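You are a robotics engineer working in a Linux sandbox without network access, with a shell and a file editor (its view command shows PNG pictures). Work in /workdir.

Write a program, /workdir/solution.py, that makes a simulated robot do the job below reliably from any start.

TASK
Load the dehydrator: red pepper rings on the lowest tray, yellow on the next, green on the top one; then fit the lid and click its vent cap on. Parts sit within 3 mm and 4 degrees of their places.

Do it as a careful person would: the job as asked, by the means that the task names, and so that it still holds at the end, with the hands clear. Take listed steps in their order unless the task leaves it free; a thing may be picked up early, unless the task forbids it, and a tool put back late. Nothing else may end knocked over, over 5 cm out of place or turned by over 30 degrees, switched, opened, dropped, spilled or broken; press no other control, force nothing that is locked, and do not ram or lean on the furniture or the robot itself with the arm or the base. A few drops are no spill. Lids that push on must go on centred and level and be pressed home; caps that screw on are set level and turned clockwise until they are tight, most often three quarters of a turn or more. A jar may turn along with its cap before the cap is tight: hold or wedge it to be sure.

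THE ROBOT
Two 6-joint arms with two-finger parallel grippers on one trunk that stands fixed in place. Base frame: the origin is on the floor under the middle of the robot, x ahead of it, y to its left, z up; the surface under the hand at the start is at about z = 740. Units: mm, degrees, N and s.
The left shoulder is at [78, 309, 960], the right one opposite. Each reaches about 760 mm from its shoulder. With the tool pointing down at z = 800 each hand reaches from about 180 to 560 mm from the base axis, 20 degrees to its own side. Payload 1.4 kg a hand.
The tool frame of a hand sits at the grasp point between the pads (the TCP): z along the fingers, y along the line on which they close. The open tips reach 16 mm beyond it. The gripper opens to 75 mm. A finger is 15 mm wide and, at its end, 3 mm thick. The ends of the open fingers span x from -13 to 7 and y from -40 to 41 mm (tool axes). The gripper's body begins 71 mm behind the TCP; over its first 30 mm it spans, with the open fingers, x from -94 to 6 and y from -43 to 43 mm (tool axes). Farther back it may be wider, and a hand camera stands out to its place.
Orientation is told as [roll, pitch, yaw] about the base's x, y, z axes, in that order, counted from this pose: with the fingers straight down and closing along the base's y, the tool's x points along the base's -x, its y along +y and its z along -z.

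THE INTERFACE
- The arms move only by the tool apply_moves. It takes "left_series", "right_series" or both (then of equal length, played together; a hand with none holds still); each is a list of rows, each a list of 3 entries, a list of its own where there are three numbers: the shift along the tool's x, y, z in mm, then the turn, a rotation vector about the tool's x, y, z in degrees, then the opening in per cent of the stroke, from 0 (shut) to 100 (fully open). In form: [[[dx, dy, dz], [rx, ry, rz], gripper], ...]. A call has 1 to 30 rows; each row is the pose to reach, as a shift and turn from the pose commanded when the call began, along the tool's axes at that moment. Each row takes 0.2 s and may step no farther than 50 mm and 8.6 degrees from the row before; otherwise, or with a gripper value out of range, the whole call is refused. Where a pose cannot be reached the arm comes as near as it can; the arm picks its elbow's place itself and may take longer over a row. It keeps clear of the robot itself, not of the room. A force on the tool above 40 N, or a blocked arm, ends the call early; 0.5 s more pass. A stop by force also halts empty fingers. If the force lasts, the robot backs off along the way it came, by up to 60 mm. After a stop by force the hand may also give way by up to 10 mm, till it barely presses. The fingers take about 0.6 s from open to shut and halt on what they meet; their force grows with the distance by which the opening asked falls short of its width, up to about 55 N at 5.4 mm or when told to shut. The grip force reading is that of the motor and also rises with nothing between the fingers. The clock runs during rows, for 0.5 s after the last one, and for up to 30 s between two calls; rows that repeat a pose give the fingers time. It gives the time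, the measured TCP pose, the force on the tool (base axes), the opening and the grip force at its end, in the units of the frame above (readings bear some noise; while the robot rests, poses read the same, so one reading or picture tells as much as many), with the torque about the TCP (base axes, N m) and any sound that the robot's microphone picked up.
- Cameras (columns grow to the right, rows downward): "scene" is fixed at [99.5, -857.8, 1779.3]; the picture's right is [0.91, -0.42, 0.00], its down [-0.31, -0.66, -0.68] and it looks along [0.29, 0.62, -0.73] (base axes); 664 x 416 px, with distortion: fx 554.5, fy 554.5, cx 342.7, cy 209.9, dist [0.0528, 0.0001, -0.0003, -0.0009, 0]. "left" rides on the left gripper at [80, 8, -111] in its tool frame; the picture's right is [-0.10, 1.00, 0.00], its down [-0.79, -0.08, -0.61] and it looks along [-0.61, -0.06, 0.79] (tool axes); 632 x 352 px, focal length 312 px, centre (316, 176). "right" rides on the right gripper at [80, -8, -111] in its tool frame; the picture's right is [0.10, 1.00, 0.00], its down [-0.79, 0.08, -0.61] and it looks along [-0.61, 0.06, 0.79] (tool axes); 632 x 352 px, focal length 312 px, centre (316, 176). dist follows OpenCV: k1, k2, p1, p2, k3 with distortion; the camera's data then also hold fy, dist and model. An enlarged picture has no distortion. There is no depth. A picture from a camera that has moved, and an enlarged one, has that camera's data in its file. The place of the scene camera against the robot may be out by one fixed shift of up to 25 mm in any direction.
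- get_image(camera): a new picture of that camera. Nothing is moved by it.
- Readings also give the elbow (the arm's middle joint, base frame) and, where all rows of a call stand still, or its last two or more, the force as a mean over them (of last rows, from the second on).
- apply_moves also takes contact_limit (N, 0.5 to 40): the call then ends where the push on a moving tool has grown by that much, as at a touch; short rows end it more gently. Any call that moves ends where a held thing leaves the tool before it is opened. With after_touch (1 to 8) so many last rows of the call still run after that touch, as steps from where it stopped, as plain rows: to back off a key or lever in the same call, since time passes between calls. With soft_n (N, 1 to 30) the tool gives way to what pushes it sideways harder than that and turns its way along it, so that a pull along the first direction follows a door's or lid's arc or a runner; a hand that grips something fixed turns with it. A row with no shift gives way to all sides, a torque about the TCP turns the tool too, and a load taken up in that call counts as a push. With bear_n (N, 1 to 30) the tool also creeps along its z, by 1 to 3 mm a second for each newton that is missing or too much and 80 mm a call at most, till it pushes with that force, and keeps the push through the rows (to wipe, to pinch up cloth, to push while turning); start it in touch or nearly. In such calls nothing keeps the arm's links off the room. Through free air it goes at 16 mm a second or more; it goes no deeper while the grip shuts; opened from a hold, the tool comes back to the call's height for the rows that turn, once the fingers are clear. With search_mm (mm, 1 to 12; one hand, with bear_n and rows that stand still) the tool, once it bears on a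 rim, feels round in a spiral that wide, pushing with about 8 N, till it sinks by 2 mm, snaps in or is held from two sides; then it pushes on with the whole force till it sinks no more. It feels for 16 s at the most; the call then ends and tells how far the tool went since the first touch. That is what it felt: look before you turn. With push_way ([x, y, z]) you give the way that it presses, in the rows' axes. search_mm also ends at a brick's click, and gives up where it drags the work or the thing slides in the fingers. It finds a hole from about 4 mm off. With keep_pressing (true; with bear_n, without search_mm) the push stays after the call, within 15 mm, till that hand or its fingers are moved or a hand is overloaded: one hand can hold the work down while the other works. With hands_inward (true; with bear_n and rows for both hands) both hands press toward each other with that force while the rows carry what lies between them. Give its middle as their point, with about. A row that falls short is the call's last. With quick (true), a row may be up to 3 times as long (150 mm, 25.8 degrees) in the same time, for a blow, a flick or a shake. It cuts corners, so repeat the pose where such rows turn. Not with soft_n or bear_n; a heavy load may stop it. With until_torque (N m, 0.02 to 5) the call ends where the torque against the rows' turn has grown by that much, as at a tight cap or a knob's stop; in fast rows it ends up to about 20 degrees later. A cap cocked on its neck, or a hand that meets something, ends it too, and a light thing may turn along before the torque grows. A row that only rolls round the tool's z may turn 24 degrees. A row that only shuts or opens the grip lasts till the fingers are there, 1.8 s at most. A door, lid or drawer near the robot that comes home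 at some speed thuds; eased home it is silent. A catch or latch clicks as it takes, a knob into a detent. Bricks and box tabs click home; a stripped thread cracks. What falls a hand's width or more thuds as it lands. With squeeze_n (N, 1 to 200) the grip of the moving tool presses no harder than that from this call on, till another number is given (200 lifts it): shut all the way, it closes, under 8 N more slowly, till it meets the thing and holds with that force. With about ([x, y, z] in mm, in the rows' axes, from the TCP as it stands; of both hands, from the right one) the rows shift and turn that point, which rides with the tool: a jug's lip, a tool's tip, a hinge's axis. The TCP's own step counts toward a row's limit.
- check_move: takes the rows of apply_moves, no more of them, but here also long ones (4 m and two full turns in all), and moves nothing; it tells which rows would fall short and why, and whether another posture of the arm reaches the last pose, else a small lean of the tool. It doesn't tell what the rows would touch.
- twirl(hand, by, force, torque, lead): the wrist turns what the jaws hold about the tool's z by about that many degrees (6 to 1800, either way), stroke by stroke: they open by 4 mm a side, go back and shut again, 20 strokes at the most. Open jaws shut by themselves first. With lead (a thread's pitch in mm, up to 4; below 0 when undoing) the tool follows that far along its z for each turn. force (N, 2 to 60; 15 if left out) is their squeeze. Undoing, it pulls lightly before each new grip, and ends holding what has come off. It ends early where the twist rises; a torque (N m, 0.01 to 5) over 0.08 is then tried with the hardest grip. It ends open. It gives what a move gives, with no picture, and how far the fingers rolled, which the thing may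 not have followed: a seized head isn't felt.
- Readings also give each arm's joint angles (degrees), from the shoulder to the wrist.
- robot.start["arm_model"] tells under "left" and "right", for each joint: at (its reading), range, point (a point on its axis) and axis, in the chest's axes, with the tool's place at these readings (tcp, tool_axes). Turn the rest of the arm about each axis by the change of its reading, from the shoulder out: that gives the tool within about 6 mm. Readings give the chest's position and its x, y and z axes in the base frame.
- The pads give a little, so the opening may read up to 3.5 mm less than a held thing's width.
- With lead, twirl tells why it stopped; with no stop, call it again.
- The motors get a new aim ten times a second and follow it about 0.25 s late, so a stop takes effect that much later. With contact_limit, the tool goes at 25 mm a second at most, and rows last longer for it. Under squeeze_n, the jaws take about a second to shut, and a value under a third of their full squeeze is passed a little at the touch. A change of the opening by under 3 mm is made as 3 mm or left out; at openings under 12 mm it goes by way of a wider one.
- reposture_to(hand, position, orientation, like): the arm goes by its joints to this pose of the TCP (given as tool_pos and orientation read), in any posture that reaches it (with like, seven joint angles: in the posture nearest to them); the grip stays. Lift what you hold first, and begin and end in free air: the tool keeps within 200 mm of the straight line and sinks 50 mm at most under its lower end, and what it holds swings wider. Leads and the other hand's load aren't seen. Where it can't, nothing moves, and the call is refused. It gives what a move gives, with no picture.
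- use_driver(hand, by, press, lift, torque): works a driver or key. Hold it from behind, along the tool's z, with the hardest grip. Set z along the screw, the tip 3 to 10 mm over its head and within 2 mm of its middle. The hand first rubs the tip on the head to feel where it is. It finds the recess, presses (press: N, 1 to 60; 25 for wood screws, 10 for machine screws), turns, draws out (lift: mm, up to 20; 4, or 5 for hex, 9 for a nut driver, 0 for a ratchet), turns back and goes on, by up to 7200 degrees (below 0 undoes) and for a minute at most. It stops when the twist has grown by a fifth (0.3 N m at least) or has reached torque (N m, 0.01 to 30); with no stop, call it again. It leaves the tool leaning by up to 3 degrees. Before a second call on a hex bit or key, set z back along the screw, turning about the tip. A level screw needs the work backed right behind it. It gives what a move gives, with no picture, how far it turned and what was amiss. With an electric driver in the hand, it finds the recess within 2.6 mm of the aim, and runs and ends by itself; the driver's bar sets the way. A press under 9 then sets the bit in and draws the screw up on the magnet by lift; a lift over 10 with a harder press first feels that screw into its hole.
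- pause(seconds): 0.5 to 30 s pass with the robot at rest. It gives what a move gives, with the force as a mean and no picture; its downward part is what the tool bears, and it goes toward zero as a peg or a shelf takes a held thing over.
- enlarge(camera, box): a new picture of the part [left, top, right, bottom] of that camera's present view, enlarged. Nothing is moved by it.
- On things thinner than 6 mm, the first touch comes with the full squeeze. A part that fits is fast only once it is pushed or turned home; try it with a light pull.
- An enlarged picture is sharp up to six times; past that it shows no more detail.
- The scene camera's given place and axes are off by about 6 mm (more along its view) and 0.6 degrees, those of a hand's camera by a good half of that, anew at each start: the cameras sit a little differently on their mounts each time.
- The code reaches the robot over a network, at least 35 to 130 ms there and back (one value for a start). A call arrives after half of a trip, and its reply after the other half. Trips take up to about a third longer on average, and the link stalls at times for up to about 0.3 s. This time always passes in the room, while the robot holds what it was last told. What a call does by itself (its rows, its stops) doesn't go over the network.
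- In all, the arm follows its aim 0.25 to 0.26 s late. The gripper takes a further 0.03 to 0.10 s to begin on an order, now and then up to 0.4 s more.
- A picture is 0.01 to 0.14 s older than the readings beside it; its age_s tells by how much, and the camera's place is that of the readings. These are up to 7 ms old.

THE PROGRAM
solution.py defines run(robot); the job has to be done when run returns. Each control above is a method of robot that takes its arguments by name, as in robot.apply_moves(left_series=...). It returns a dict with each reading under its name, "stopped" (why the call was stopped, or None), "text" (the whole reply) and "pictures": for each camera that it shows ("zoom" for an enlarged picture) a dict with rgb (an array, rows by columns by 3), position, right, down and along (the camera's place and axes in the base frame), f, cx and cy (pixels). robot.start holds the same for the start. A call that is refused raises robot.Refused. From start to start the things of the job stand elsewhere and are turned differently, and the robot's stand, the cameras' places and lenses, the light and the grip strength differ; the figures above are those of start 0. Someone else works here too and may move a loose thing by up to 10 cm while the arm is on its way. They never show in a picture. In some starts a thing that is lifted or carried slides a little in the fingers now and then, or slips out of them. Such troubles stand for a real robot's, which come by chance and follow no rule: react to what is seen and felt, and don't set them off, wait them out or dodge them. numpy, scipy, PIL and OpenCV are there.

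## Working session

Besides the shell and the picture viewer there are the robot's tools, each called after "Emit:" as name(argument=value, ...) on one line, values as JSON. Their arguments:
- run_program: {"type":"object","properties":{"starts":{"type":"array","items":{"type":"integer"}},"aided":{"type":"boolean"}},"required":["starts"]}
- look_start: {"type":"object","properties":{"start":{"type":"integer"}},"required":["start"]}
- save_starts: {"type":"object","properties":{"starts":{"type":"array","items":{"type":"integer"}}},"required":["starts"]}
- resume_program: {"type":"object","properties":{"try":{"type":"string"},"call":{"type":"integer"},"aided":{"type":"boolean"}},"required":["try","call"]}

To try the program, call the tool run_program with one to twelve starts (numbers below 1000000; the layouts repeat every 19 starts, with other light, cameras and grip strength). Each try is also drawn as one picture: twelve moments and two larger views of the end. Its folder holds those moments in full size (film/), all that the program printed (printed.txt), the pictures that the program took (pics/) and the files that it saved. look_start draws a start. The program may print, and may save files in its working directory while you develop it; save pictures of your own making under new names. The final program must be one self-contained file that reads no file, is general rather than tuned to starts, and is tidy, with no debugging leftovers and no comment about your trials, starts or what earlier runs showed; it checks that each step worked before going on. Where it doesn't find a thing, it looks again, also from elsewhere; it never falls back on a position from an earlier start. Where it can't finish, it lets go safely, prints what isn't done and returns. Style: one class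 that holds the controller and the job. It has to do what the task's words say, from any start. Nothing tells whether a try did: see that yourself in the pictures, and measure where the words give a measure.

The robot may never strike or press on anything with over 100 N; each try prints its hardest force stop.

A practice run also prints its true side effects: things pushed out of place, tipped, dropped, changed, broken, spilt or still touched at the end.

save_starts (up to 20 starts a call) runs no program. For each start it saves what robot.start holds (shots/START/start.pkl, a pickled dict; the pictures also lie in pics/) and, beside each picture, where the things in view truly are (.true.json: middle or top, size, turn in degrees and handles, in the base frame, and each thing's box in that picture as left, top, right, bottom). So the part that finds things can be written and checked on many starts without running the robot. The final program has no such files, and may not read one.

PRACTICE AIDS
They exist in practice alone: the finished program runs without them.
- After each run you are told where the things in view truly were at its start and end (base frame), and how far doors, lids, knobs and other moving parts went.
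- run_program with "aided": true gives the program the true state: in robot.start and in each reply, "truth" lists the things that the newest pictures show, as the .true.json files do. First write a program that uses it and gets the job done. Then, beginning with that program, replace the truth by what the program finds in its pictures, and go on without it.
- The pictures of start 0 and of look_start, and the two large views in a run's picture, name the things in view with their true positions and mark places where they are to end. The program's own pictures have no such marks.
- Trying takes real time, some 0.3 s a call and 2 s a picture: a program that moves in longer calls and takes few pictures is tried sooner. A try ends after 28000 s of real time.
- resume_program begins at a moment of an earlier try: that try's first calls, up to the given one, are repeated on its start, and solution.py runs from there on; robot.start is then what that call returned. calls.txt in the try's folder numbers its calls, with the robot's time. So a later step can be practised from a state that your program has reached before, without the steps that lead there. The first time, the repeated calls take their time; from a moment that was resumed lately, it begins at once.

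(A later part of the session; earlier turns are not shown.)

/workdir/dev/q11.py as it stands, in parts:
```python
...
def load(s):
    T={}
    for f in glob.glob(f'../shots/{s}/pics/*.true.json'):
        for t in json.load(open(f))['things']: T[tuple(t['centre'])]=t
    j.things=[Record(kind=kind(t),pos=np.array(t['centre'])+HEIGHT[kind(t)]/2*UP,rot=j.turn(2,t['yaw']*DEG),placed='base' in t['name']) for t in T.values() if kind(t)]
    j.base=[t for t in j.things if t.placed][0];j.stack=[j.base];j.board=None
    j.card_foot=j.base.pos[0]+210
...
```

```bash
cd /workdir; cat src/d_move.py src/e_0plan.py src/e_cal.py src/e_cal2.py
```

```text
    # ---------------------------------------------------------------- moving the soft arms

    def read(self, reply):
        for arm in self.arms:
            if arm.name + '_tool_pos' in reply:
                rot = Rotation.from_euler('xyz', reply[arm.name + '_orientation'], degrees=True).as_matrix() @ DOWN
                arm.q = self.inverse(arm, reply[arm.name + '_tool_pos'] + arm.shift, rot)
                arm.opening = reply[arm.name + '_opening']

    @staticmethod
    def stretch(q):
        """How far the arm reaches out, as a share of its usual reach."""
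        return (SHOULDER_OUT + UPPER_ARM * np.sin(q[1]) + FOREARM * np.sin(q[1] + q[2])) / 400

    def bias(self, errors, q):
        """By how much the joints truly stand off their readings."""
        return errors[:6] + (0, errors[12] * (self.stretch(q) - 1), 0, errors[13] * np.sin(q[1:4].sum()), errors[14] * np.sin(q[4]), 0)

    def angles(self, arm):
        return arm.q + self.bias(arm.errors, arm.q) - BACKLASH * arm.slack

    def pose(self, arm):
        return self.forward(arm, self.angles(arm))

    @staticmethod
    def reachable(arm, q):
        """Whether true joint angles leave the commands room to lead them."""
        reading, room = q - arm.errors[:6], np.array([2, 3, 7, 3, 2, 3]) * DEG
        return ((reading > JOINT_LOW + room) & (reading < JOINT_HIGH - room)).all(-1)

    def relax(self, arm):
        """Makes the present place the commanded one, which is unknown after a call that ended early."""
        pos, rot = self.forward(arm, arm.q)
        arm.command = arm.q
        orientation = Rotation.from_matrix(rot @ DOWN).as_euler('xyz', degrees=True)
        self.read(self.robot.reposture_to(hand=arm.name, position=(pos - arm.shift).tolist(), orientation=orientation.tolist()))

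    def send(self, arm, commands, **options):
        """Plays commanded joint angles as rows; tells whether all of them ran."""
        commands = np.clip(commands, JOINT_LOW, JOINT_HIGH)
        while len(commands):
            (pos, rot), (to_pos, to_rot) = self.forward(arm, arm.command), self.forward(arm, commands[:30])
            turns = self.vector(rot.T @ to_rot) / DEG
            count = np.cumprod(np.linalg.norm(turns, axis=1) < 90).sum()
            rows = [[shift.tolist(), turn.tolist(), 100 * arm.grip / STROKE]
                    for shift, turn in zip((to_pos - pos) @ rot, turns[:count])]
            reply = self.robot.apply_moves(**{arm.name + '_series': rows}, **options)
            self.read(reply)
            arm.command, commands = commands[count - 1], commands[count:]
            if reply['stopped'] or 'as far as the arm can' in reply['text']:
                self.relax(arm)
                return False
        return True

    def rows_between(self, arm, start, end, pace=1.0):
        pos, rot = self.forward(arm, np.linspace(start, end, 9))
        longest = np.linalg.norm(np.diff(pos, axis=0), axis=1).max()
        widest = np.linalg.norm(self.vector(np.swapaxes(rot[:-1], 1, 2) @ rot[1:]), axis=1).max()
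        count = int(np.ceil(8 * max(longest / 45, widest / (7 * DEG), 1e-3) / pace))
        return list(np.linspace(start, end, count + 1)[1:])

    def load(self, q):
        """Factors on the friction bands: the shoulder's grows as the arm reaches out."""
        return np.array([1, self.stretch(q), 1, 1, 1, 1])

    def follow(self, arm, path, pace=1.0, rest=2, touching=False):
        """Moves through true joint angles and tells whether the arm got through.

        Each command leads its joint by what friction holds it back, and ends in the middle of that band."""
        reading, command, slack, commands = arm.q, arm.command, arm.slack, []
        for goal in path:
            goal = goal - self.bias(arm.errors, goal - arm.errors[:6])
            change = goal - (reading - BACKLASH * slack)
            way = np.sign(change) * (abs(change) > 0.04 * DEG)
            trail = np.select([way > 0, way < 0], arm.band, arm.band.mean(0))
            start, start_slack, slack = reading, slack, np.where(way != 0, way, slack)
            reading = np.where(way != 0, goal + BACKLASH * way, reading)
            taut, end = start - 0.8 * trail * self.load(start), reading - trail * self.load(reading)
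            commands += self.rows_between(arm, command, taut) + self.rows_between(arm, taut, end, pace)
            command = end
        parked = reading - arm.band.mean(0) * self.load(reading)
        done = self.send(arm, commands + [command] * rest + self.rows_between(arm, command, parked))
        arm.slack = np.clip(start_slack + (arm.q - start) / BACKLASH, -1, 1)
        if done and not touching and reading[2] > 25 * DEG:
            change = 0.3 * np.clip(arm.q - reading, -0.6 * DEG, 0.6 * DEG) * [way > 0, way < 0]
            arm.band = np.clip(arm.band + change, FRICTION_BAND - 0.5 * DEG, FRICTION_BAND + 0.5 * DEG)
        return done

    def settle(self, arm, pos, rot, within=1.0, lever=60.0, tries=4):
        """Corrects the tool's pose with those joints that promise the smallest miss; returns the miss.

        A turn counts as the shift that it makes at the end of the lever."""
        for attempt in range(tries + 1):
            q = self.angles(arm)
            at, axes = self.forward(arm, q + np.vstack([np.zeros(6), 1e-4 * np.eye(6)]))
            misses = np.c_[pos - at, lever * self.vector(rot @ np.swapaxes(axes, 1, 2))]
            miss, moves = misses[0], (misses[0] - misses[1:]).T / 1e-4
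            if np.linalg.norm(miss) < within or attempt == tries:
                break
            least, best = miss @ miss, None
            for chosen in itertools.product((0, 1), repeat=6):
                part = moves * chosen
                step = np.linalg.solve(part.T @ part + 100 * np.eye(6), part.T @ miss)
                expected = ((miss - part @ step) ** 2).sum() + ((part * JERK) ** 2).sum()
                if expected < least and abs(step).max() > 0.04 * DEG:
                    least, best = expected, step
            if best is None or not self.follow(arm, [q + best], pace=0.3):
                break
        return np.linalg.norm(miss)

    def set_grip(self, arm, opening, **options):
        arm.grip = float(np.clip(opening, 0, STROKE))
        self.send(arm, [arm.command] * 3, **options)

    # ---------------------------------------------------------------- keeping clear

    @staticmethod
    def hand_balls(arm, opening):
        """Balls (x, y, z, radius) in the tool's frame that cover the hand, with room for its errors."""
        balls = [(88, arm.axis[1] / 38, -124, 21), (60, 0, -120, 21), (30, 0, -110, 22), (-44, 0, -130, 40), (-60, 0, -175, 48)]
        balls += itertools.product(np.linspace(-98, 0, 6), np.linspace(-40, 40, 5), [-78], [17])
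        for z in (16, 11, 5, -2, -10, -20, -32, -44, -56):
            back, thick = (np.interp(-z, (-16, 10, 35, 68), sizes) for sizes in ((-6, -22, -48, -94), (3, 6, 15, 25)))
            widths = np.outer((-1, 1), (opening / 2, opening / 2 + thick)).ravel()
            balls += itertools.product(np.linspace(back, 6, 2 + int((6 - back) / 12)), widths, [z], [(16 - z) / 14])
        return np.array(balls, float)

    @staticmethod
    def held_balls(held):
        angle = np.linspace(0, 2 * np.pi, 36, endpoint=False)
        edge = np.c_[np.cos(angle), np.sin(angle), 0 * angle] * RADIUS[held.kind] - HEIGHT[held.kind] * UP
        return np.c_[held.pos + edge @ held.rot.T, 0 * angle]

    def clearance(self, pos, rot, balls, skip=()):
        """For each tool pose, the least distance of the balls from the table, the robot's platform and the things."""
        points = pos[:, None] + balls[:, :3] @ np.swapaxes(rot, 1, 2)
        least = np.minimum(points[..., 2] - TABLE_Z, np.maximum(points[..., 0] - PLATFORM_X, points[..., 2] - PLATFORM_Z))
        low, high = points.min((0, 1)) - 80, points.max((0, 1)) + 80
        for thing in self.things:
            if any(thing is other for other in skip) or self.gap(np.clip(thing.pos, low, high), thing.pos) > RADIUS[thing.kind]:
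                continue
            local = (points - thing.pos) @ thing.rot
            radius = np.hypot(local[..., 0], local[..., 1])
            for inner, outer, top in SOLIDS.get(thing.kind, [(0, RADIUS[thing.kind], 0)]):
                aside, above = np.maximum(inner - radius, radius - outer), local[..., 2] - top
                least = np.minimum(least, np.where((aside > 0) & (above > 0), np.hypot(aside, above), np.maximum(aside, above)))
        if self.board is not None:
            edges = self.board - np.roll(self.board, 1, axis=0)
            outward = edges[:, ::-1] * (1, -1) / np.linalg.norm(edges, axis=1, keepdims=True)
            aside = (points[..., :2] @ outward.T - (self.board * outward).sum(1)).max(-1)
            least = np.minimum(least, np.where(balls[:, 3] > 10, np.maximum(aside, points[..., 2] - BOARD_Z), np.inf))
        if self.stack:
            least = np.minimum(least, self.card_distance(points))
        return (least - balls[:, 3]).min(1)

    def card_distance(self, points):
        """The instruction card leans back behind the base."""
        before = 0.92 * (self.card_foot - points[..., 0]) + 0.39 * (points[..., 2] - TABLE_Z)
        return np.maximum(before, abs(points[..., 1] - self.base.pos[1]) - CARD_HALF_WIDTH)

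    def raised(self, arm, q, height):
        """The pose lifted to at least that height, and drawn in if the reach requires it."""
        pos, rot = self.forward(arm, q)
        return self.inverse(arm, np.r_[pos[:2], max(pos[2], height)], rot, LEAST_BEND)

    def travel(self, arm, goal):
        """Goes to true joint angles over everything on the way, no higher than it must."""
        start, balls = self.angles(arm), self.hand_balls(arm, max(arm.grip, arm.opening))
        if arm.held:
            balls = np.vstack([balls, self.held_balls(arm.held)])
        pos, rot = self.forward(arm, np.array([start, goal]))
        wanted, best = min(22, self.clearance(pos, rot, balls).min() - 4), None
        for height in np.arange(pos[:, 2].min(), 1060, 15):
            lifted = [self.raised(arm, q, height) for q in (start, goal)]
            room = self.clearance(*self.forward(arm, np.linspace(*lifted, 40)), balls)
            score = min(room.min() - wanted, 0) + min(room[8:-8].min() - 22, 0) / 4
            if best is None or score > best[0] + 1:
                best = score, lifted
            if score == 0:
                break
        path = [q for q, end in zip(best[1], (start, goal)) if abs(q - end).max() > 0.3 * DEG]
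        return self.follow(arm, path + [goal], pace=0.7 if arm.held else 1.0)

    def viewpoint(self, arm, target, distance, turn=0, tilt=0, side=0):
        """Safe joint angles for a picture of the target, as near as may be to the view asked for (in degrees)."""
        more, farther = np.array(list(itertools.product(np.arange(-20, 52, 4), (0, -40, 40, -80, 80, 140, 200)))).T
        rot = self.tool_axes(self.heading(target - arm.axis) + turn * DEG, (tilt + more) * DEG) @ self.turn(0, side * DEG)
        sight = arm.camera.axes @ (0, -0.233, 0.972)
        pos = target - np.einsum('nij,nj->ni', rot, arm.camera.mount + np.outer(distance + farther, sight))
        q = self.inverse(arm, pos, rot)
        good = self.reachable(arm, q) & (pos[:, 2] > 860) & (pos[:, 0] > 230)
        good &= self.clearance(pos, rot, self.hand_balls(arm, STROKE)) > 35
        return q[np.argmin(np.where(good, abs(more) + abs(farther) / 8, np.inf))] if good.any() else None

    def park(self, arm):
        side = np.sign(arm.axis[1])
        self.travel(arm, self.inverse(arm, arm.axis + (260, 150 * side, 960), self.tool_axes(0.5 * side, 0.0)))

    def use(self, arm):
        """Gets the other arm out of the way if it isn't."""
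        other = self.right if arm is self.left else self.left
        if abs(self.pose(other)[0][1]) < 400:
            self.park(other)

    def look_at(self, arm, target, distance, *angles):
        q = self.viewpoint(arm, target, distance, *angles)
        if q is None:
            return None
        self.use(arm)
        self.travel(arm, q)
        return self.look(arm)

    # ---------------------------------------------------------------- calibration

    def find_fingertips(self, views):
        """Pixels of the open fingers' front corners, from pictures with different backgrounds."""
        view, tips = views[0], []
        brightest = np.sort([v.grey for v in views], axis=0)[-2:].mean(0)
        for side, part in zip((-1, 1), self.gripper_parts(STROKE, 0.0)[1::3]):
            tip = self.project(view, view.tcp + view.tool @ (FINGERTIP * (1, side, 1)))
            shape = np.ones((4 * 37, 4 * 41), 'f4')
            corners = self.project(view, view.tcp + part @ view.tool.T) - tip + (20.5, 12.5)
            cv2.fillConvexPoly(shape, cv2.convexHull(np.round(4 * corners - 0.5).astype('i4')), 0)
            left, top = np.round(tip - (60, 52)).astype(int)
            region = brightest[top:top + 117, left:left + 121]
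            region = np.minimum(region, np.percentile(region, 3) + 60)
            score = cv2.matchTemplate(cv2.resize(region, None, fx=4, fy=4), shape, cv2.TM_CCOEFF_NORMED)
            row, column, best = next(self.peaks(score, 1, 1))
            if best < 0.8:
                return None
            tips.append((left + 20 + column / 4, top + 12 + row / 4))
        return np.array(tips)

    def adjust(self, arm):
        """Fits the arm's errors to its sights of the base and of its fingertips; returns the worst miss.

        The right arm is also shifted so that it sees the base where the left one does."""
        def misses(errors):
            views = [self.place_camera(view, errors) for view in arm.sights]
            places = np.array([view.pos + view.rot @ view.target for view in views])
            middle = np.r_[places[:, :2].mean(0), TABLE_Z + HEIGHT['base']]
            leans = np.array([view.rot[:2] @ view.normal for view in views])
            tips = views[0].tcp + (FINGERTIP * [(1, -1, 1), (1, 1, 1)]) @ views[0].tool.T
            tips = np.zeros(4) if arm.tips is None else (self.project(views[0], tips) - arm.tips).ravel()
            shift = arm.shift + (self.base.pos - middle) * (arm is self.right)
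            return np.r_[(places - middle).ravel(), leans.ravel() / (0.2 * DEG), tips / 0.4, errors / ERROR_SPREAD, shift / 5]

        result = least_squares(misses, arm.errors, x_scale=ERROR_SPREAD)
        shift = 5 * result.fun[-3:] * (1, 1, 0)
        arm.errors, arm.axis, arm.shift = result.x, arm.axis - arm.shift + shift, shift
        for view in arm.sights:
            self.place_camera(view)
        return abs(result.fun[:3 * len(arm.sights)]).max()

    def search_base(self):
        for patch in sorted(PATCHES[:9], key=lambda patch: self.gap(patch, self.left.axis + (420, 0, 0))):
            view = self.look_at(self.left, patch + 50 * UP, 380)
            base = view and self.find_base(view, patch + 50 * UP, 220)
            if base:
                return base
        raise Trouble('the base was not found')

    def calibrate(self, arm):
        """Looks at the base from many sides to learn where the hand and its camera truly are."""
        views, target = [], self.base.pos
        for aim in CALIBRATION_VIEWS[arm.name]:
            view = self.look_at(arm, target, *aim)
            base = view and self.find_base(view, target, 150)
            if base:
                view.target, view.normal = (base.pos - view.pos) @ view.rot, base.rot[:, 2] @ view.rot
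                views.append(view)
        if len(views) < 5:
            return False
        rim = self.outlines['base'][:120, :3] * 0.985
        colour = np.vstack([self.sample(view.rgb, self.project(view, view.pos + view.rot @ view.target + rim)) for view in views])
        colour = colour[(colour.max(1) < 245) & (colour.min(1) > 60)].mean(0)
        arm.white = (arm.white * colour.mean() / colour).astype('f4')
        arm.sights, arm.tips = views, self.find_fingertips(views)
        worst = self.adjust(arm)
        if arm is self.left:
            self.base.pos, self.base.rot = np.mean([view.pos + view.rot @ view.target for view in views], 0), np.eye(3)
        return worst < 6
```

```bash
cd /workdir; cat src/f_track.py src/g_grip.py; cat dev/dbg.py dev/x3.py dev/off.py dev/rep.py
```

```text
    # ---------------------------------------------------------------- keeping track of things

    def inside_board(self, point):
        """How far inside the cutting board's outline the point is (below 0: outside)."""
        return -1e3 if self.board is None else cv2.pointPolygonTest(self.board, (float(point[0]), float(point[1])), True)

    def floor(self, point):
        return BOARD_Z if self.inside_board(point) > 0 else TABLE_Z

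    def floor_map(self, views, images, centre, half):
        """A plan of what the images show on a level, each place taken from the nearest views."""
        total = count = 0
        for view, image in zip(views, images):
            plan, seen, cells = self.plan_view(self.hide_stack(view), image, centre, half, 4)
            weight = seen * (400 / np.linalg.norm(cells - view.pos, axis=2)) ** 6
            total, count = total + weight * plan, count + weight
        return total / (count + 1e-6), cells

    def find_board_and_card(self, views):
        """The outline of the largest patch of light wood, and where the table's brown ends behind the base."""
        tints = [self.tints(view) for view in views]
        wood, cells = self.floor_map(views, [tint.board * (1 - tint.pepper) for tint in tints], np.array([450, 0, BOARD_Z]), 450)
        _, patches, sizes, _ = cv2.connectedComponentsWithStats(cv2.morphologyEx((wood > 0.5).astype('u1'), cv2.MORPH_OPEN, np.ones((5, 5))))
        if len(sizes) > 1 and sizes[1:, 4].max() > 1000:
            self.board = cv2.boxPoints(cv2.minAreaRect(cells[patches == 1 + sizes[1:, 4].argmax(), :2].astype('f4')))
        grey, cells = self.floor_map(views, [tint.grey for tint in tints], self.base.pos + (230, 0, -HEIGHT['base']), 112)
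        self.card_foot = cells[0, (np.median(grey, axis=0) > 0.5).argmax(), 0] - 5

    def hide_stack(self, view):
        """A copy of the view in which what the dehydrator covers counts as not in sight."""
        rim = self.outlines['base'][:120:4, :3] * 1.06 + self.base.pos * (1, 1, 0)
        corners = self.project(view, np.vstack([rim + z * UP for z in (TABLE_Z, self.stack[-1].pos[2])]))
        free = cv2.fillConvexPoly(view.free.copy(), cv2.convexHull(np.clip(corners, -9999, 9999).astype('i4')), 0)
        return Record(**{**vars(view), 'free': free})

    def loose(self, *kinds):
        return [thing for thing in self.things if thing.kind in kinds and not thing.placed]

    def forget(self, thing):
        self.things = [other for other in self.things if other is not thing]

    def note(self, view, centre, half, kinds=LOOSE, nearest_wins=False):
        """Brings the list of loose things up to date with a picture; returns those that it shows."""
        shown = []
        for found in self.discover(self.hide_stack(view), np.r_[centre[:2], (TABLE_Z + BOARD_Z) / 2], half, kinds):
            found.placed, found.range = False, np.linalg.norm(found.pos - view.pos) ** 2 / (view.pos - found.pos)[2] / found.shown
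            alike = COLOURS if found.kind in COLOURS else ('tray', 'lid') if found.kind != 'cap' else ('cap',)
            known = min(self.loose(*alike), key=lambda thing: self.gap(thing.pos, found.pos), default=None)
            if known is None or self.gap(known.pos, found.pos) > 1.4 * RADIUS[found.kind]:
                known = found
                self.things.append(found)
            elif found.kind == 'lid' != known.kind or nearest_wins and found.range > known.range:
                continue
            vars(known).update(vars(found))
            shown.append(known)
        return shown

    def nearer_arm(self, point):
        return self.left if point[1] > 100 else self.right

    def survey(self):
        """Looks over the whole table for the board and the loose things."""
        views = [self.look_at(self.nearer_arm(patch), patch, 360) for patch in PATCHES[::-1]]
        self.find_board_and_card([view for view in views if view])
        for view, patch in zip(views, PATCHES[::-1]):
            if view:
                self.note(view, patch, 250, nearest_wins=True)
        for kind in LOOSE:
            self.search(kind, COUNT[kind], self.base.pos)

    def search(self, kind, count, near):
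        """Looks from ever new sides, nearest places first, till so many loose things of the kind are known."""
        patches = sorted(PATCHES, key=lambda patch: self.gap(patch, near))
        for turn, patch in itertools.product((30, -30), patches):
            if len(self.loose(kind)) >= count:
                break
            view = self.look_at(self.nearer_arm(patch), patch, 330, turn)
            if view:
                self.note(view, patch, 250)
        return len(self.loose(kind)) >= count

    def inspect(self, arm, thing):
        """Looks closely at a loose thing and its neighbours; forgets it if it is no longer there."""
        for turn, distance in ((0, 150), (25, 260)):
            view = self.look_at(arm, thing.pos, distance + 2 * RADIUS[thing.kind], turn)
            if view and any(thing is other for other in self.note(view, thing.pos, 140)):
                return True
        self.forget(thing)
        return False

    # ---------------------------------------------------------------- choosing grips

    def grips(self, kind):
        """Tool poses in a thing's own frame, by heading and tilt."""
        heading, tilt = np.meshgrid(np.arange(0, 2 * np.pi - 0.01, GRIPS[kind].step), TILTS, indexing='ij')
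        back = -9 * np.sin(tilt)
        height = -GRIPS[kind].depth + 16 * np.cos(tilt) + 6 * abs(np.sin(tilt))
        return np.stack([back * np.cos(heading), back * np.sin(heading), height], -1), self.tool_axes(heading, tilt)

    def pose_costs(self, arm, pos, rot, opening, skip):
        """How awkward tool poses are, for the arm and among the things; infinite where they are impossible."""
        q = self.inverse(arm, pos, rot)
        cost = (0.015 * abs(q[..., 5]) + 0.03 * abs(q[..., 4]) + 0.1 * np.maximum(40 * DEG - q[..., 2], 0)) / DEG
        cost += (np.arccos(np.clip(-rot[..., 2, 2], -1, 1)) / (25 * DEG)) ** 2
        good = self.reachable(arm, q) & (q[..., 2] > LEAST_BEND) & self.reachable(arm, self.inverse(arm, pos + 15 * UP, rot))
        if good.any():
            room = self.clearance(pos[good] + 4 * UP, rot[good], self.hand_balls(arm, opening), skip)
            cost[good] += np.where(room > 1.5, 0.6 * np.maximum(7 - room, 0), np.inf)
        return np.where(good, cost, np.inf)

    def grip_costs(self, arm, thing, at=None):
        """The cost of each grip for taking the thing, or for setting it down at a pose."""
        (pos, rot), pose = self.grips(thing.kind), at or thing
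        opening = WIDTH[thing.kind] + 10 if at else GRIPS[thing.kind].opening
        skip = [thing] if at or RADIUS[thing.kind] < 50 else []
        cost = self.pose_costs(arm, pose.pos + pos @ pose.rot.T, pose.rot @ rot, opening, skip)
        if thing.kind in COLOURS:
            cost += np.resize([0, 0.8, 1.2, 0.8, 1.2, 0.8], len(cost))[:, None]
        return cost

    def best_grip(self, arm, thing, target=None):
        """The cheapest grip that also lets the hand set the thing down at the target, as (cost, pos, rot)."""
        cost = self.grip_costs(arm, thing)
        if target:
            alike = round(SYMMETRY[thing.kind] / GRIPS[thing.kind].step)
            placing = self.grip_costs(arm, thing, target) + np.where(TILTS > GRIPS[thing.kind].most_tilt + DEG, np.inf, 0)
            cost += np.resize(placing.reshape(-1, alike, len(TILTS)).min(0), cost.shape)
        best = np.unravel_index(cost.argmin(), cost.shape)
        pos, rot = self.grips(thing.kind)
        return Record(cost=cost[best], pos=pos[best], rot=rot[best])

    def holding_pose(self, arm, target, turns):
        """The handiest tool pose that puts the held thing at the target, turned by one of turns; and that turn."""
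        rot = target.rot @ self.turn(2, turns) @ arm.held.rot.T
        pos = target.pos - rot @ arm.held.pos
        cost = self.pose_costs(arm, pos, rot, arm.opening + 10, [])
        return turns[cost.argmin()], cost.min()

    def free_spots(self, thing):
        """Flat and clear places on the table that the left arm reaches well, the best first."""
        radius, spots = RADIUS[thing.kind], []
        others = [other for other in self.things if other is not thing]
        for spot in np.array(list(itertools.product(range(290, 540, 15), range(-210, 640, 15))), float):
            room = min(self.gap(spot, other.pos) - RADIUS[other.kind] - radius - 50 * (other is self.base) for other in others)
            inside, reach = self.inside_board(spot), self.gap(spot, self.left.axis)
            if room > 12 and 300 < reach < 560 and (inside > 22 + radius / 5 or inside < -radius - 28):
                cost = abs(reach - 430) / 60 + self.gap(spot, thing.pos) / 200 + max(40 - room, 0) / 10 + max(330 - spot[0], 0) / 30
                spots.append((cost, np.r_[spot, self.floor(spot) + HEIGHT[thing.kind]]))
        return [spot for _, spot in sorted(spots, key=lambda spot: spot[0])]

    def plan_relay(self, arm, thing, target):
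        """A grip and a spot on the table from which the left arm can take the thing on to the target."""
        if self.best_grip(arm, thing).cost == np.inf:
            return None
        taking, (pos, rot), tried, plans = self.grip_costs(arm, thing), self.grips(thing.kind), [], []
        for spot in self.free_spots(thing):
            if len(tried) > 25 or len(plans) > 3:
                break
            if self.gap(spot, arm.axis) > 620 or any(self.gap(spot, other) < 40 for other in tried):
                continue
            tried.append(spot)
            there = Record(kind=thing.kind, pos=spot, rot=self.turn(2, self.heading(spot - self.left.axis)))
            cost = taking + self.grip_costs(arm, thing, there).min(0)
            best = np.unravel_index(cost.argmin(), cost.shape)
            if cost[best] < np.inf:
                things, self.things = self.things, [other for other in self.things if other is not thing]
                onward, self.things = self.best_grip(self.left, there, target).cost, things
                if onward < np.inf:
                    plans.append(Record(cost=cost[best] + onward, pos=pos[best], rot=rot[best], target=there))
        return min(plans, key=lambda plan: plan.cost, default=None)



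# ======== development only
import pickle, time
from PIL import Image
np.set_printoptions(precision=2, suppress=True, linewidth=200)
LOG = open('log.txt', 'w')
def say(*a): print(*a, file=LOG, flush=True)
class Spy:
    def __init__(s, r): s.r = r; s.start = r.start; s.Refused = r.Refused; s.n = 0; s.pics = 0; s.last = r.start; s.truth = r.start.get('truth')
    def __getattr__(s, k):
        f = getattr(s.r, k)
        def call(**kw):
            s.n += 1; out = f(**kw); s.last = out
            if out.get('truth'): s.truth = out['truth']
            if out.get('stopped'): say('  !! STOPPED', s.n, k, out['stopped'])
            if 'as far as' in out.get('text', '') or 'sound' in out.get('text', '') or 'heard' in out.get('text', ''):
                say('  !! TEXT', s.n, k, [l for l in out['text'].split('\n') if not l.startswith(('left', 'right', 'chest', 'time'))])
            return out
        return call
class Dbg(DehydratorJob):
    tag = ''
    def __init__(self, robot): super().__init__(Spy(robot))
    def view_of(self, arm, picture):
        v = super().view_of(arm, picture); r = self.robot; r.pics += 1; v.id = r.pics
        pickle.dump(dict(pic={k: x for k, x in picture.items() if k != 'rgb'}, png=cv2.imencode('.png', picture['rgb'])[1],
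                         arm=Record(**{k: x for k, x in vars(arm).items() if k not in ('sights', 'held')}), nsights=len(arm.sights),
                         truth=r.last.get('truth'), tag=self.tag, call=r.n), open('v%03d.pkl' % r.pics, 'wb'))
        return v
    def follow(self, arm, path, **kw):
        q0 = self.angles(arm); ok = super().follow(arm, path, **kw)
        prev = path[-2] if len(path) > 1 else q0
        if VERBOSE: say('    mv', self.robot.n, arm.name[0], 'dq', (path[-1] - prev) / DEG, 'err', (self.angles(arm) - path[-1]) / DEG, 'xyz', self.pose(arm)[0] - self.forward(arm, path[-1])[0], '' if ok else 'FAIL')
        return ok
VERBOSE = True
VERBOSE=False
class X(Dbg):
    def main(s):
        t0=time.process_time()
        for a in s.arms: s.relax(a)
        s.tag='search';s.base=s.search_base();s.things.append(s.base)
        for a in s.arms:
            s.tag='cal';say(a.name,s.calibrate(a),len(a.sights),a.errors[:6]/DEG,a.errors[6:9],a.errors[9:]/DEG,a.shift,a.white,s.base.pos,time.process_time()-t0)
        for p in PATCHES[::-1]:
            s.tag='survey %d %d'%(p[0],p[1]);say(p,s.look_at(s.left if p[1]>100 else s.right,p,360) is not None)
        if s.robot.start['truth'][0]['centre'][0]==513:
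            a=s.left;p0,R0=s.forward(a,a.command);out=[]
            for y in(400,300,200,100,0):
              for dh in(-90,-45,0,45,90):
                for tilt in(0,15,30):
                    R=s.tool_axes(s.heading(np.array([250,y,0])-a.axis)+dh*DEG,tilt*DEG);w=s.vector(R0.T@R)/DEG
                    rows=[[(R0.T@(np.array([x,y,762])-p0)).tolist(),w.tolist(),100] for x in range(330,170,-10)]
                    try: say(y,dh,tilt,s.robot.check_move(left_series=rows)['text'][:260].replace('\n',' '))
                    except s.robot.Refused as e: say(y,dh,tilt,e)
        say(s.robot.n,s.robot.last['time_s'])
def run(robot): X(robot).main()
import sys,pickle,glob,json,time,numpy as np
from PIL import Image
np.set_printoptions(precision=2,suppress=True,linewidth=170)
def build(names):
    g={};exec(compile(''.join(open(f'/workdir/src/{n}.py').read() for n in names),'core','exec'),g);return g
import cv2
def draw(j,v,things,sc=1,crop=None):
    im=cv2.resize(np.clip(255*(np.maximum(v.rgb,0)/255)**.7,0,255).astype('u1'),None,fx=sc,fy=sc,interpolation=cv2.INTER_CUBIC)
    m=cv2.resize(v.free,None,fx=sc,fy=sc)<.5;im[m,2]=np.minimum(im[m,2].astype(int)+50,255)
    for t in things:
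        if t is None: continue
        if isinstance(t,np.ndarray): cv2.circle(im,tuple(((j.project(v,t)+.5)*sc).astype(int)),3,(255,0,255),-1);continue
        S=j.in_sight(v,t,j.outlines[t.kind])
        for p in j.project(v,t.pos+S[:,:3]@t.rot.T): cv2.circle(im,tuple(np.round((p+.5)*sc-.5).astype(int)),0,(0,255,255),-1)
        p=j.project(v,t.pos)*sc;cv2.putText(im,'%s %.2f %.2f'%(t.kind[0],getattr(t,'match',0),getattr(t,'shown',0)),(int(p[0])-20,int(p[1])),0,.35,(255,255,255))
    return im
def mont(ims,cols,name='/workdir/dev/m1.png'):
    h=max(i.shape[0] for i in ims);w=max(i.shape[1] for i in ims);rows=-(-len(ims)//cols);o=np.zeros((rows*h,cols*w,3),'u1')
    for k,i in enumerate(ims): o[k//cols*h:k//cols*h+i.shape[0],k%cols*w:k%cols*w+i.shape[1]]=i
    Image.fromarray(o).save(name)
def offline(extra=()):
    import os
    g=build(sorted(f[:-3] for f in os.listdir('/workdir/src') if f.endswith('.py')));C=g['DehydratorJob'];j=C.__new__(C)
    j.outlines={k:j.outline(k) for k in g['COUNT']};j.things=[];return g,j
def loadv(j,f,errors=None,white=None):
    d=pickle.load(open(f,'rb'));a=d['arm'];a.sights=[0]*d['nsights'];a.held=None;a.shift=getattr(a,'shift',np.zeros(3))
    if errors is not None: a.errors=errors;a.sights=[0]
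    if white is not None: a.white=white
    v=j.view_of(a,dict(d['pic'],rgb=cv2.imdecode(d['png'],1)));v.tag=d['tag'];v.truth=d['truth'];v.file=f;v.call=d['call'];return v
def rep(f,*ps):
    f='/workdir/src/'+f;s=open(f).read()
    for a,b in zip(ps[::2],ps[1::2]):
        assert a in s,(f,a);s=s.replace(a,b)
    open(f,'w').write(s)
def meth(f,name,new):
    import re
    f='/workdir/src/'+f;s=open(f).read()
    m=re.search(r'(    @staticmethod\n)?    def %s\(.*?\n\n(?=    (def |@|# --)|\Z)'%name,s,re.S);assert m,name
    open(f,'w').write(s[:m.start()]+(new.strip('\n')+'\n\n' if new else '')+s[m.end():])
```

View /workdir/start0/pics/000_scene.png

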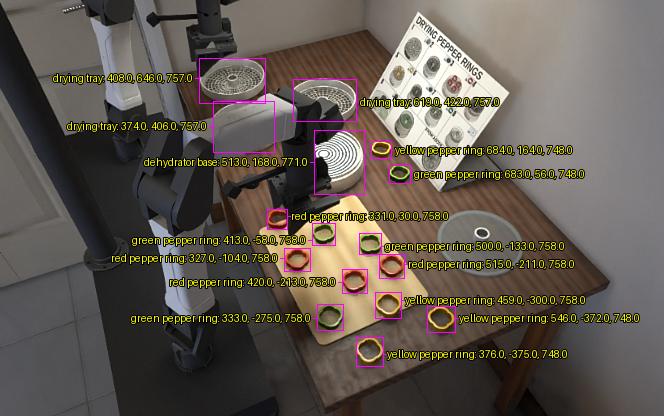

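```bash
cd /workdir; ls runs; ls shots/0 shots/0/pics; python3 -c "
import json
d=json.load(open('shots/0/pics/000_scene.true.json'))
print(type(d)); 
for t in (d if isinstance(d,list) else d.values()): print(json.dumps(t)[:420])
"; cat dev/q10.py; cat dev/q11.py
```

```text
002_start18
003_start15
004_start18
005_start18
006_start18
007_start0
007_start18
007_start5
008_start18
009_start15
010_start13
010_start2
010_start5
011_start13
011_start5
012_start0
012_start8
012_start9
shots/0:
pics
start.pkl

shots/0/pics:
000_left.json
000_left.png
000_left.true.json
000_right.json
000_right.png
000_right.true.json
000_scene.json
000_scene.png
000_scene.true.json
<class 'dict'>
0.0
[{"name": "dehydrator base", "centre": [513.0, 168.0, 771.0], "size": [212.0, 212.0, 62.0], "yaw": -90.0, "tilt": 0, "foot_top_z": [740.0, 802.0], "box": [314, 130, 364, 194]}, {"name": "drying tray", "centre": [374.0, 406.0, 757.0], "size": [200.0, 200.0, 34.0], "yaw": -4.0, "tilt": 0, "foot_top_z": [740.0, 774.0], "handles": [[374.0, 406.0, 756.0]], "box": [213, 101, 274, 152]}, {"name": "red pepper ring", "centre"
from off import *
g,j=offline();globals().update(g)
def kind(t):
    n=t['name'];return ([k for k in COUNT if k in n.split()[-1] or (k in COLOURS and n.startswith(k))]+[''])[0]
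j.left,j.right=j.arms=[Record(name=n,axis=np.array([60.,y,0]),errors=np.zeros(15)) for n,y in(('left',300),('right',-300))]
for s in range(19):
    T={}
    for f in glob.glob(f'../shots/{s}/pics/*.true.json'):
        for t in json.load(open(f))['things']: T[tuple(t['centre'])]=t
    j.things=[Record(kind=kind(t),pos=np.array(t['centre'])+HEIGHT[kind(t)]/2*UP,rot=j.turn(2,t['yaw']*DEG),placed='base' in t['name']) for t in T.values() if kind(t)]
    j.base=[t for t in j.things if t.placed][0];j.stack=[j.base];j.board=None
    j.card_foot=max(t.pos[0]+RADIUS[t.kind]+8 for t in j.things if abs(t.pos[1]-j.base.pos[1])<150);o=[];t0=time.time()
    for lev,col in enumerate(COLOURS):
        top=Record(kind='tray',pos=j.base.pos+26*(lev+1)*UP,rot=j.base.rot,placed=True)
        t=min(j.loose('tray'),key=lambda t:j.gap(t.pos,j.left.axis));c=j.best_grip(j.left,t,top).cost
        o.append('T%.0f'%c if c<np.inf else 'T[%.0f]'%j.best_grip(j.left,t).cost);j.forget(t);j.things.append(top);j.stack.append(top)
        for k,t in enumerate(j.loose(col)):
            tg=Record(kind=col,pos=top.pos+j.base.rot@j.turn(2,(45+90*k)*DEG)@[55,0,-14.1],rot=j.base.rot,placed=True)
            c=j.best_grip(j.left,t,tg).cost
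            if c<np.inf: o.append('%.0f'%c)
            else:
                c=[j.best_grip(a,t).cost for a in j.arms];o.append('LR'[np.argmin(c)]+'%.0f'%min(c)+('(%d,%d)'%tuple(t.pos[:2]) if min(c)==np.inf else ''))
            j.forget(t);j.things.append(tg)
    print(s,' '.join(o),'%.1fs'%(time.time()-t0))
exec(open('q10.py').read().split('for s in range(19)')[0])
def load(s):
    T={}
    for f in glob.glob(f'../shots/{s}/pics/*.true.json'):
        for t in json.load(open(f))['things']: T[tuple(t['centre'])]=t
    j.things=[Record(kind=kind(t),pos=np.array(t['centre'])+HEIGHT[kind(t)]/2*UP,rot=j.turn(2,t['yaw']*DEG),placed='base' in t['name']) for t in T.values() if kind(t)]
    j.base=[t for t in j.things if t.placed][0];j.stack=[j.base];j.board=None
    j.card_foot=j.base.pos[0]+210
if __name__=='__main__':
  for s in range(19):
    load(s)
    for t in j.loose(*COLOURS):
        o=[]
        for lev in range(4):
            j.things.append(Record(kind='base',pos=j.base.pos+26*lev*UP,rot=j.base.rot,placed=True));o.append(min(j.best_grip(a,t).cost for a in j.arms));j.things.pop()
        if max(o)>8:
            a=j.left;p,R=j.grips(t.kind);p=t.pos+p@t.rot.T;R=t.rot@R;q=j.inverse(a,p,R);ok=j.reachable(a,q)&(q[...,2]>LEAST_BEND)
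            print(s,t.kind,t.pos[:2],np.array(o),'reach',ok.sum(),'room',j.clearance(p[ok]+4*UP,R[ok],j.hand_balls(a,72),[t]).max() if ok.any() else None)
```

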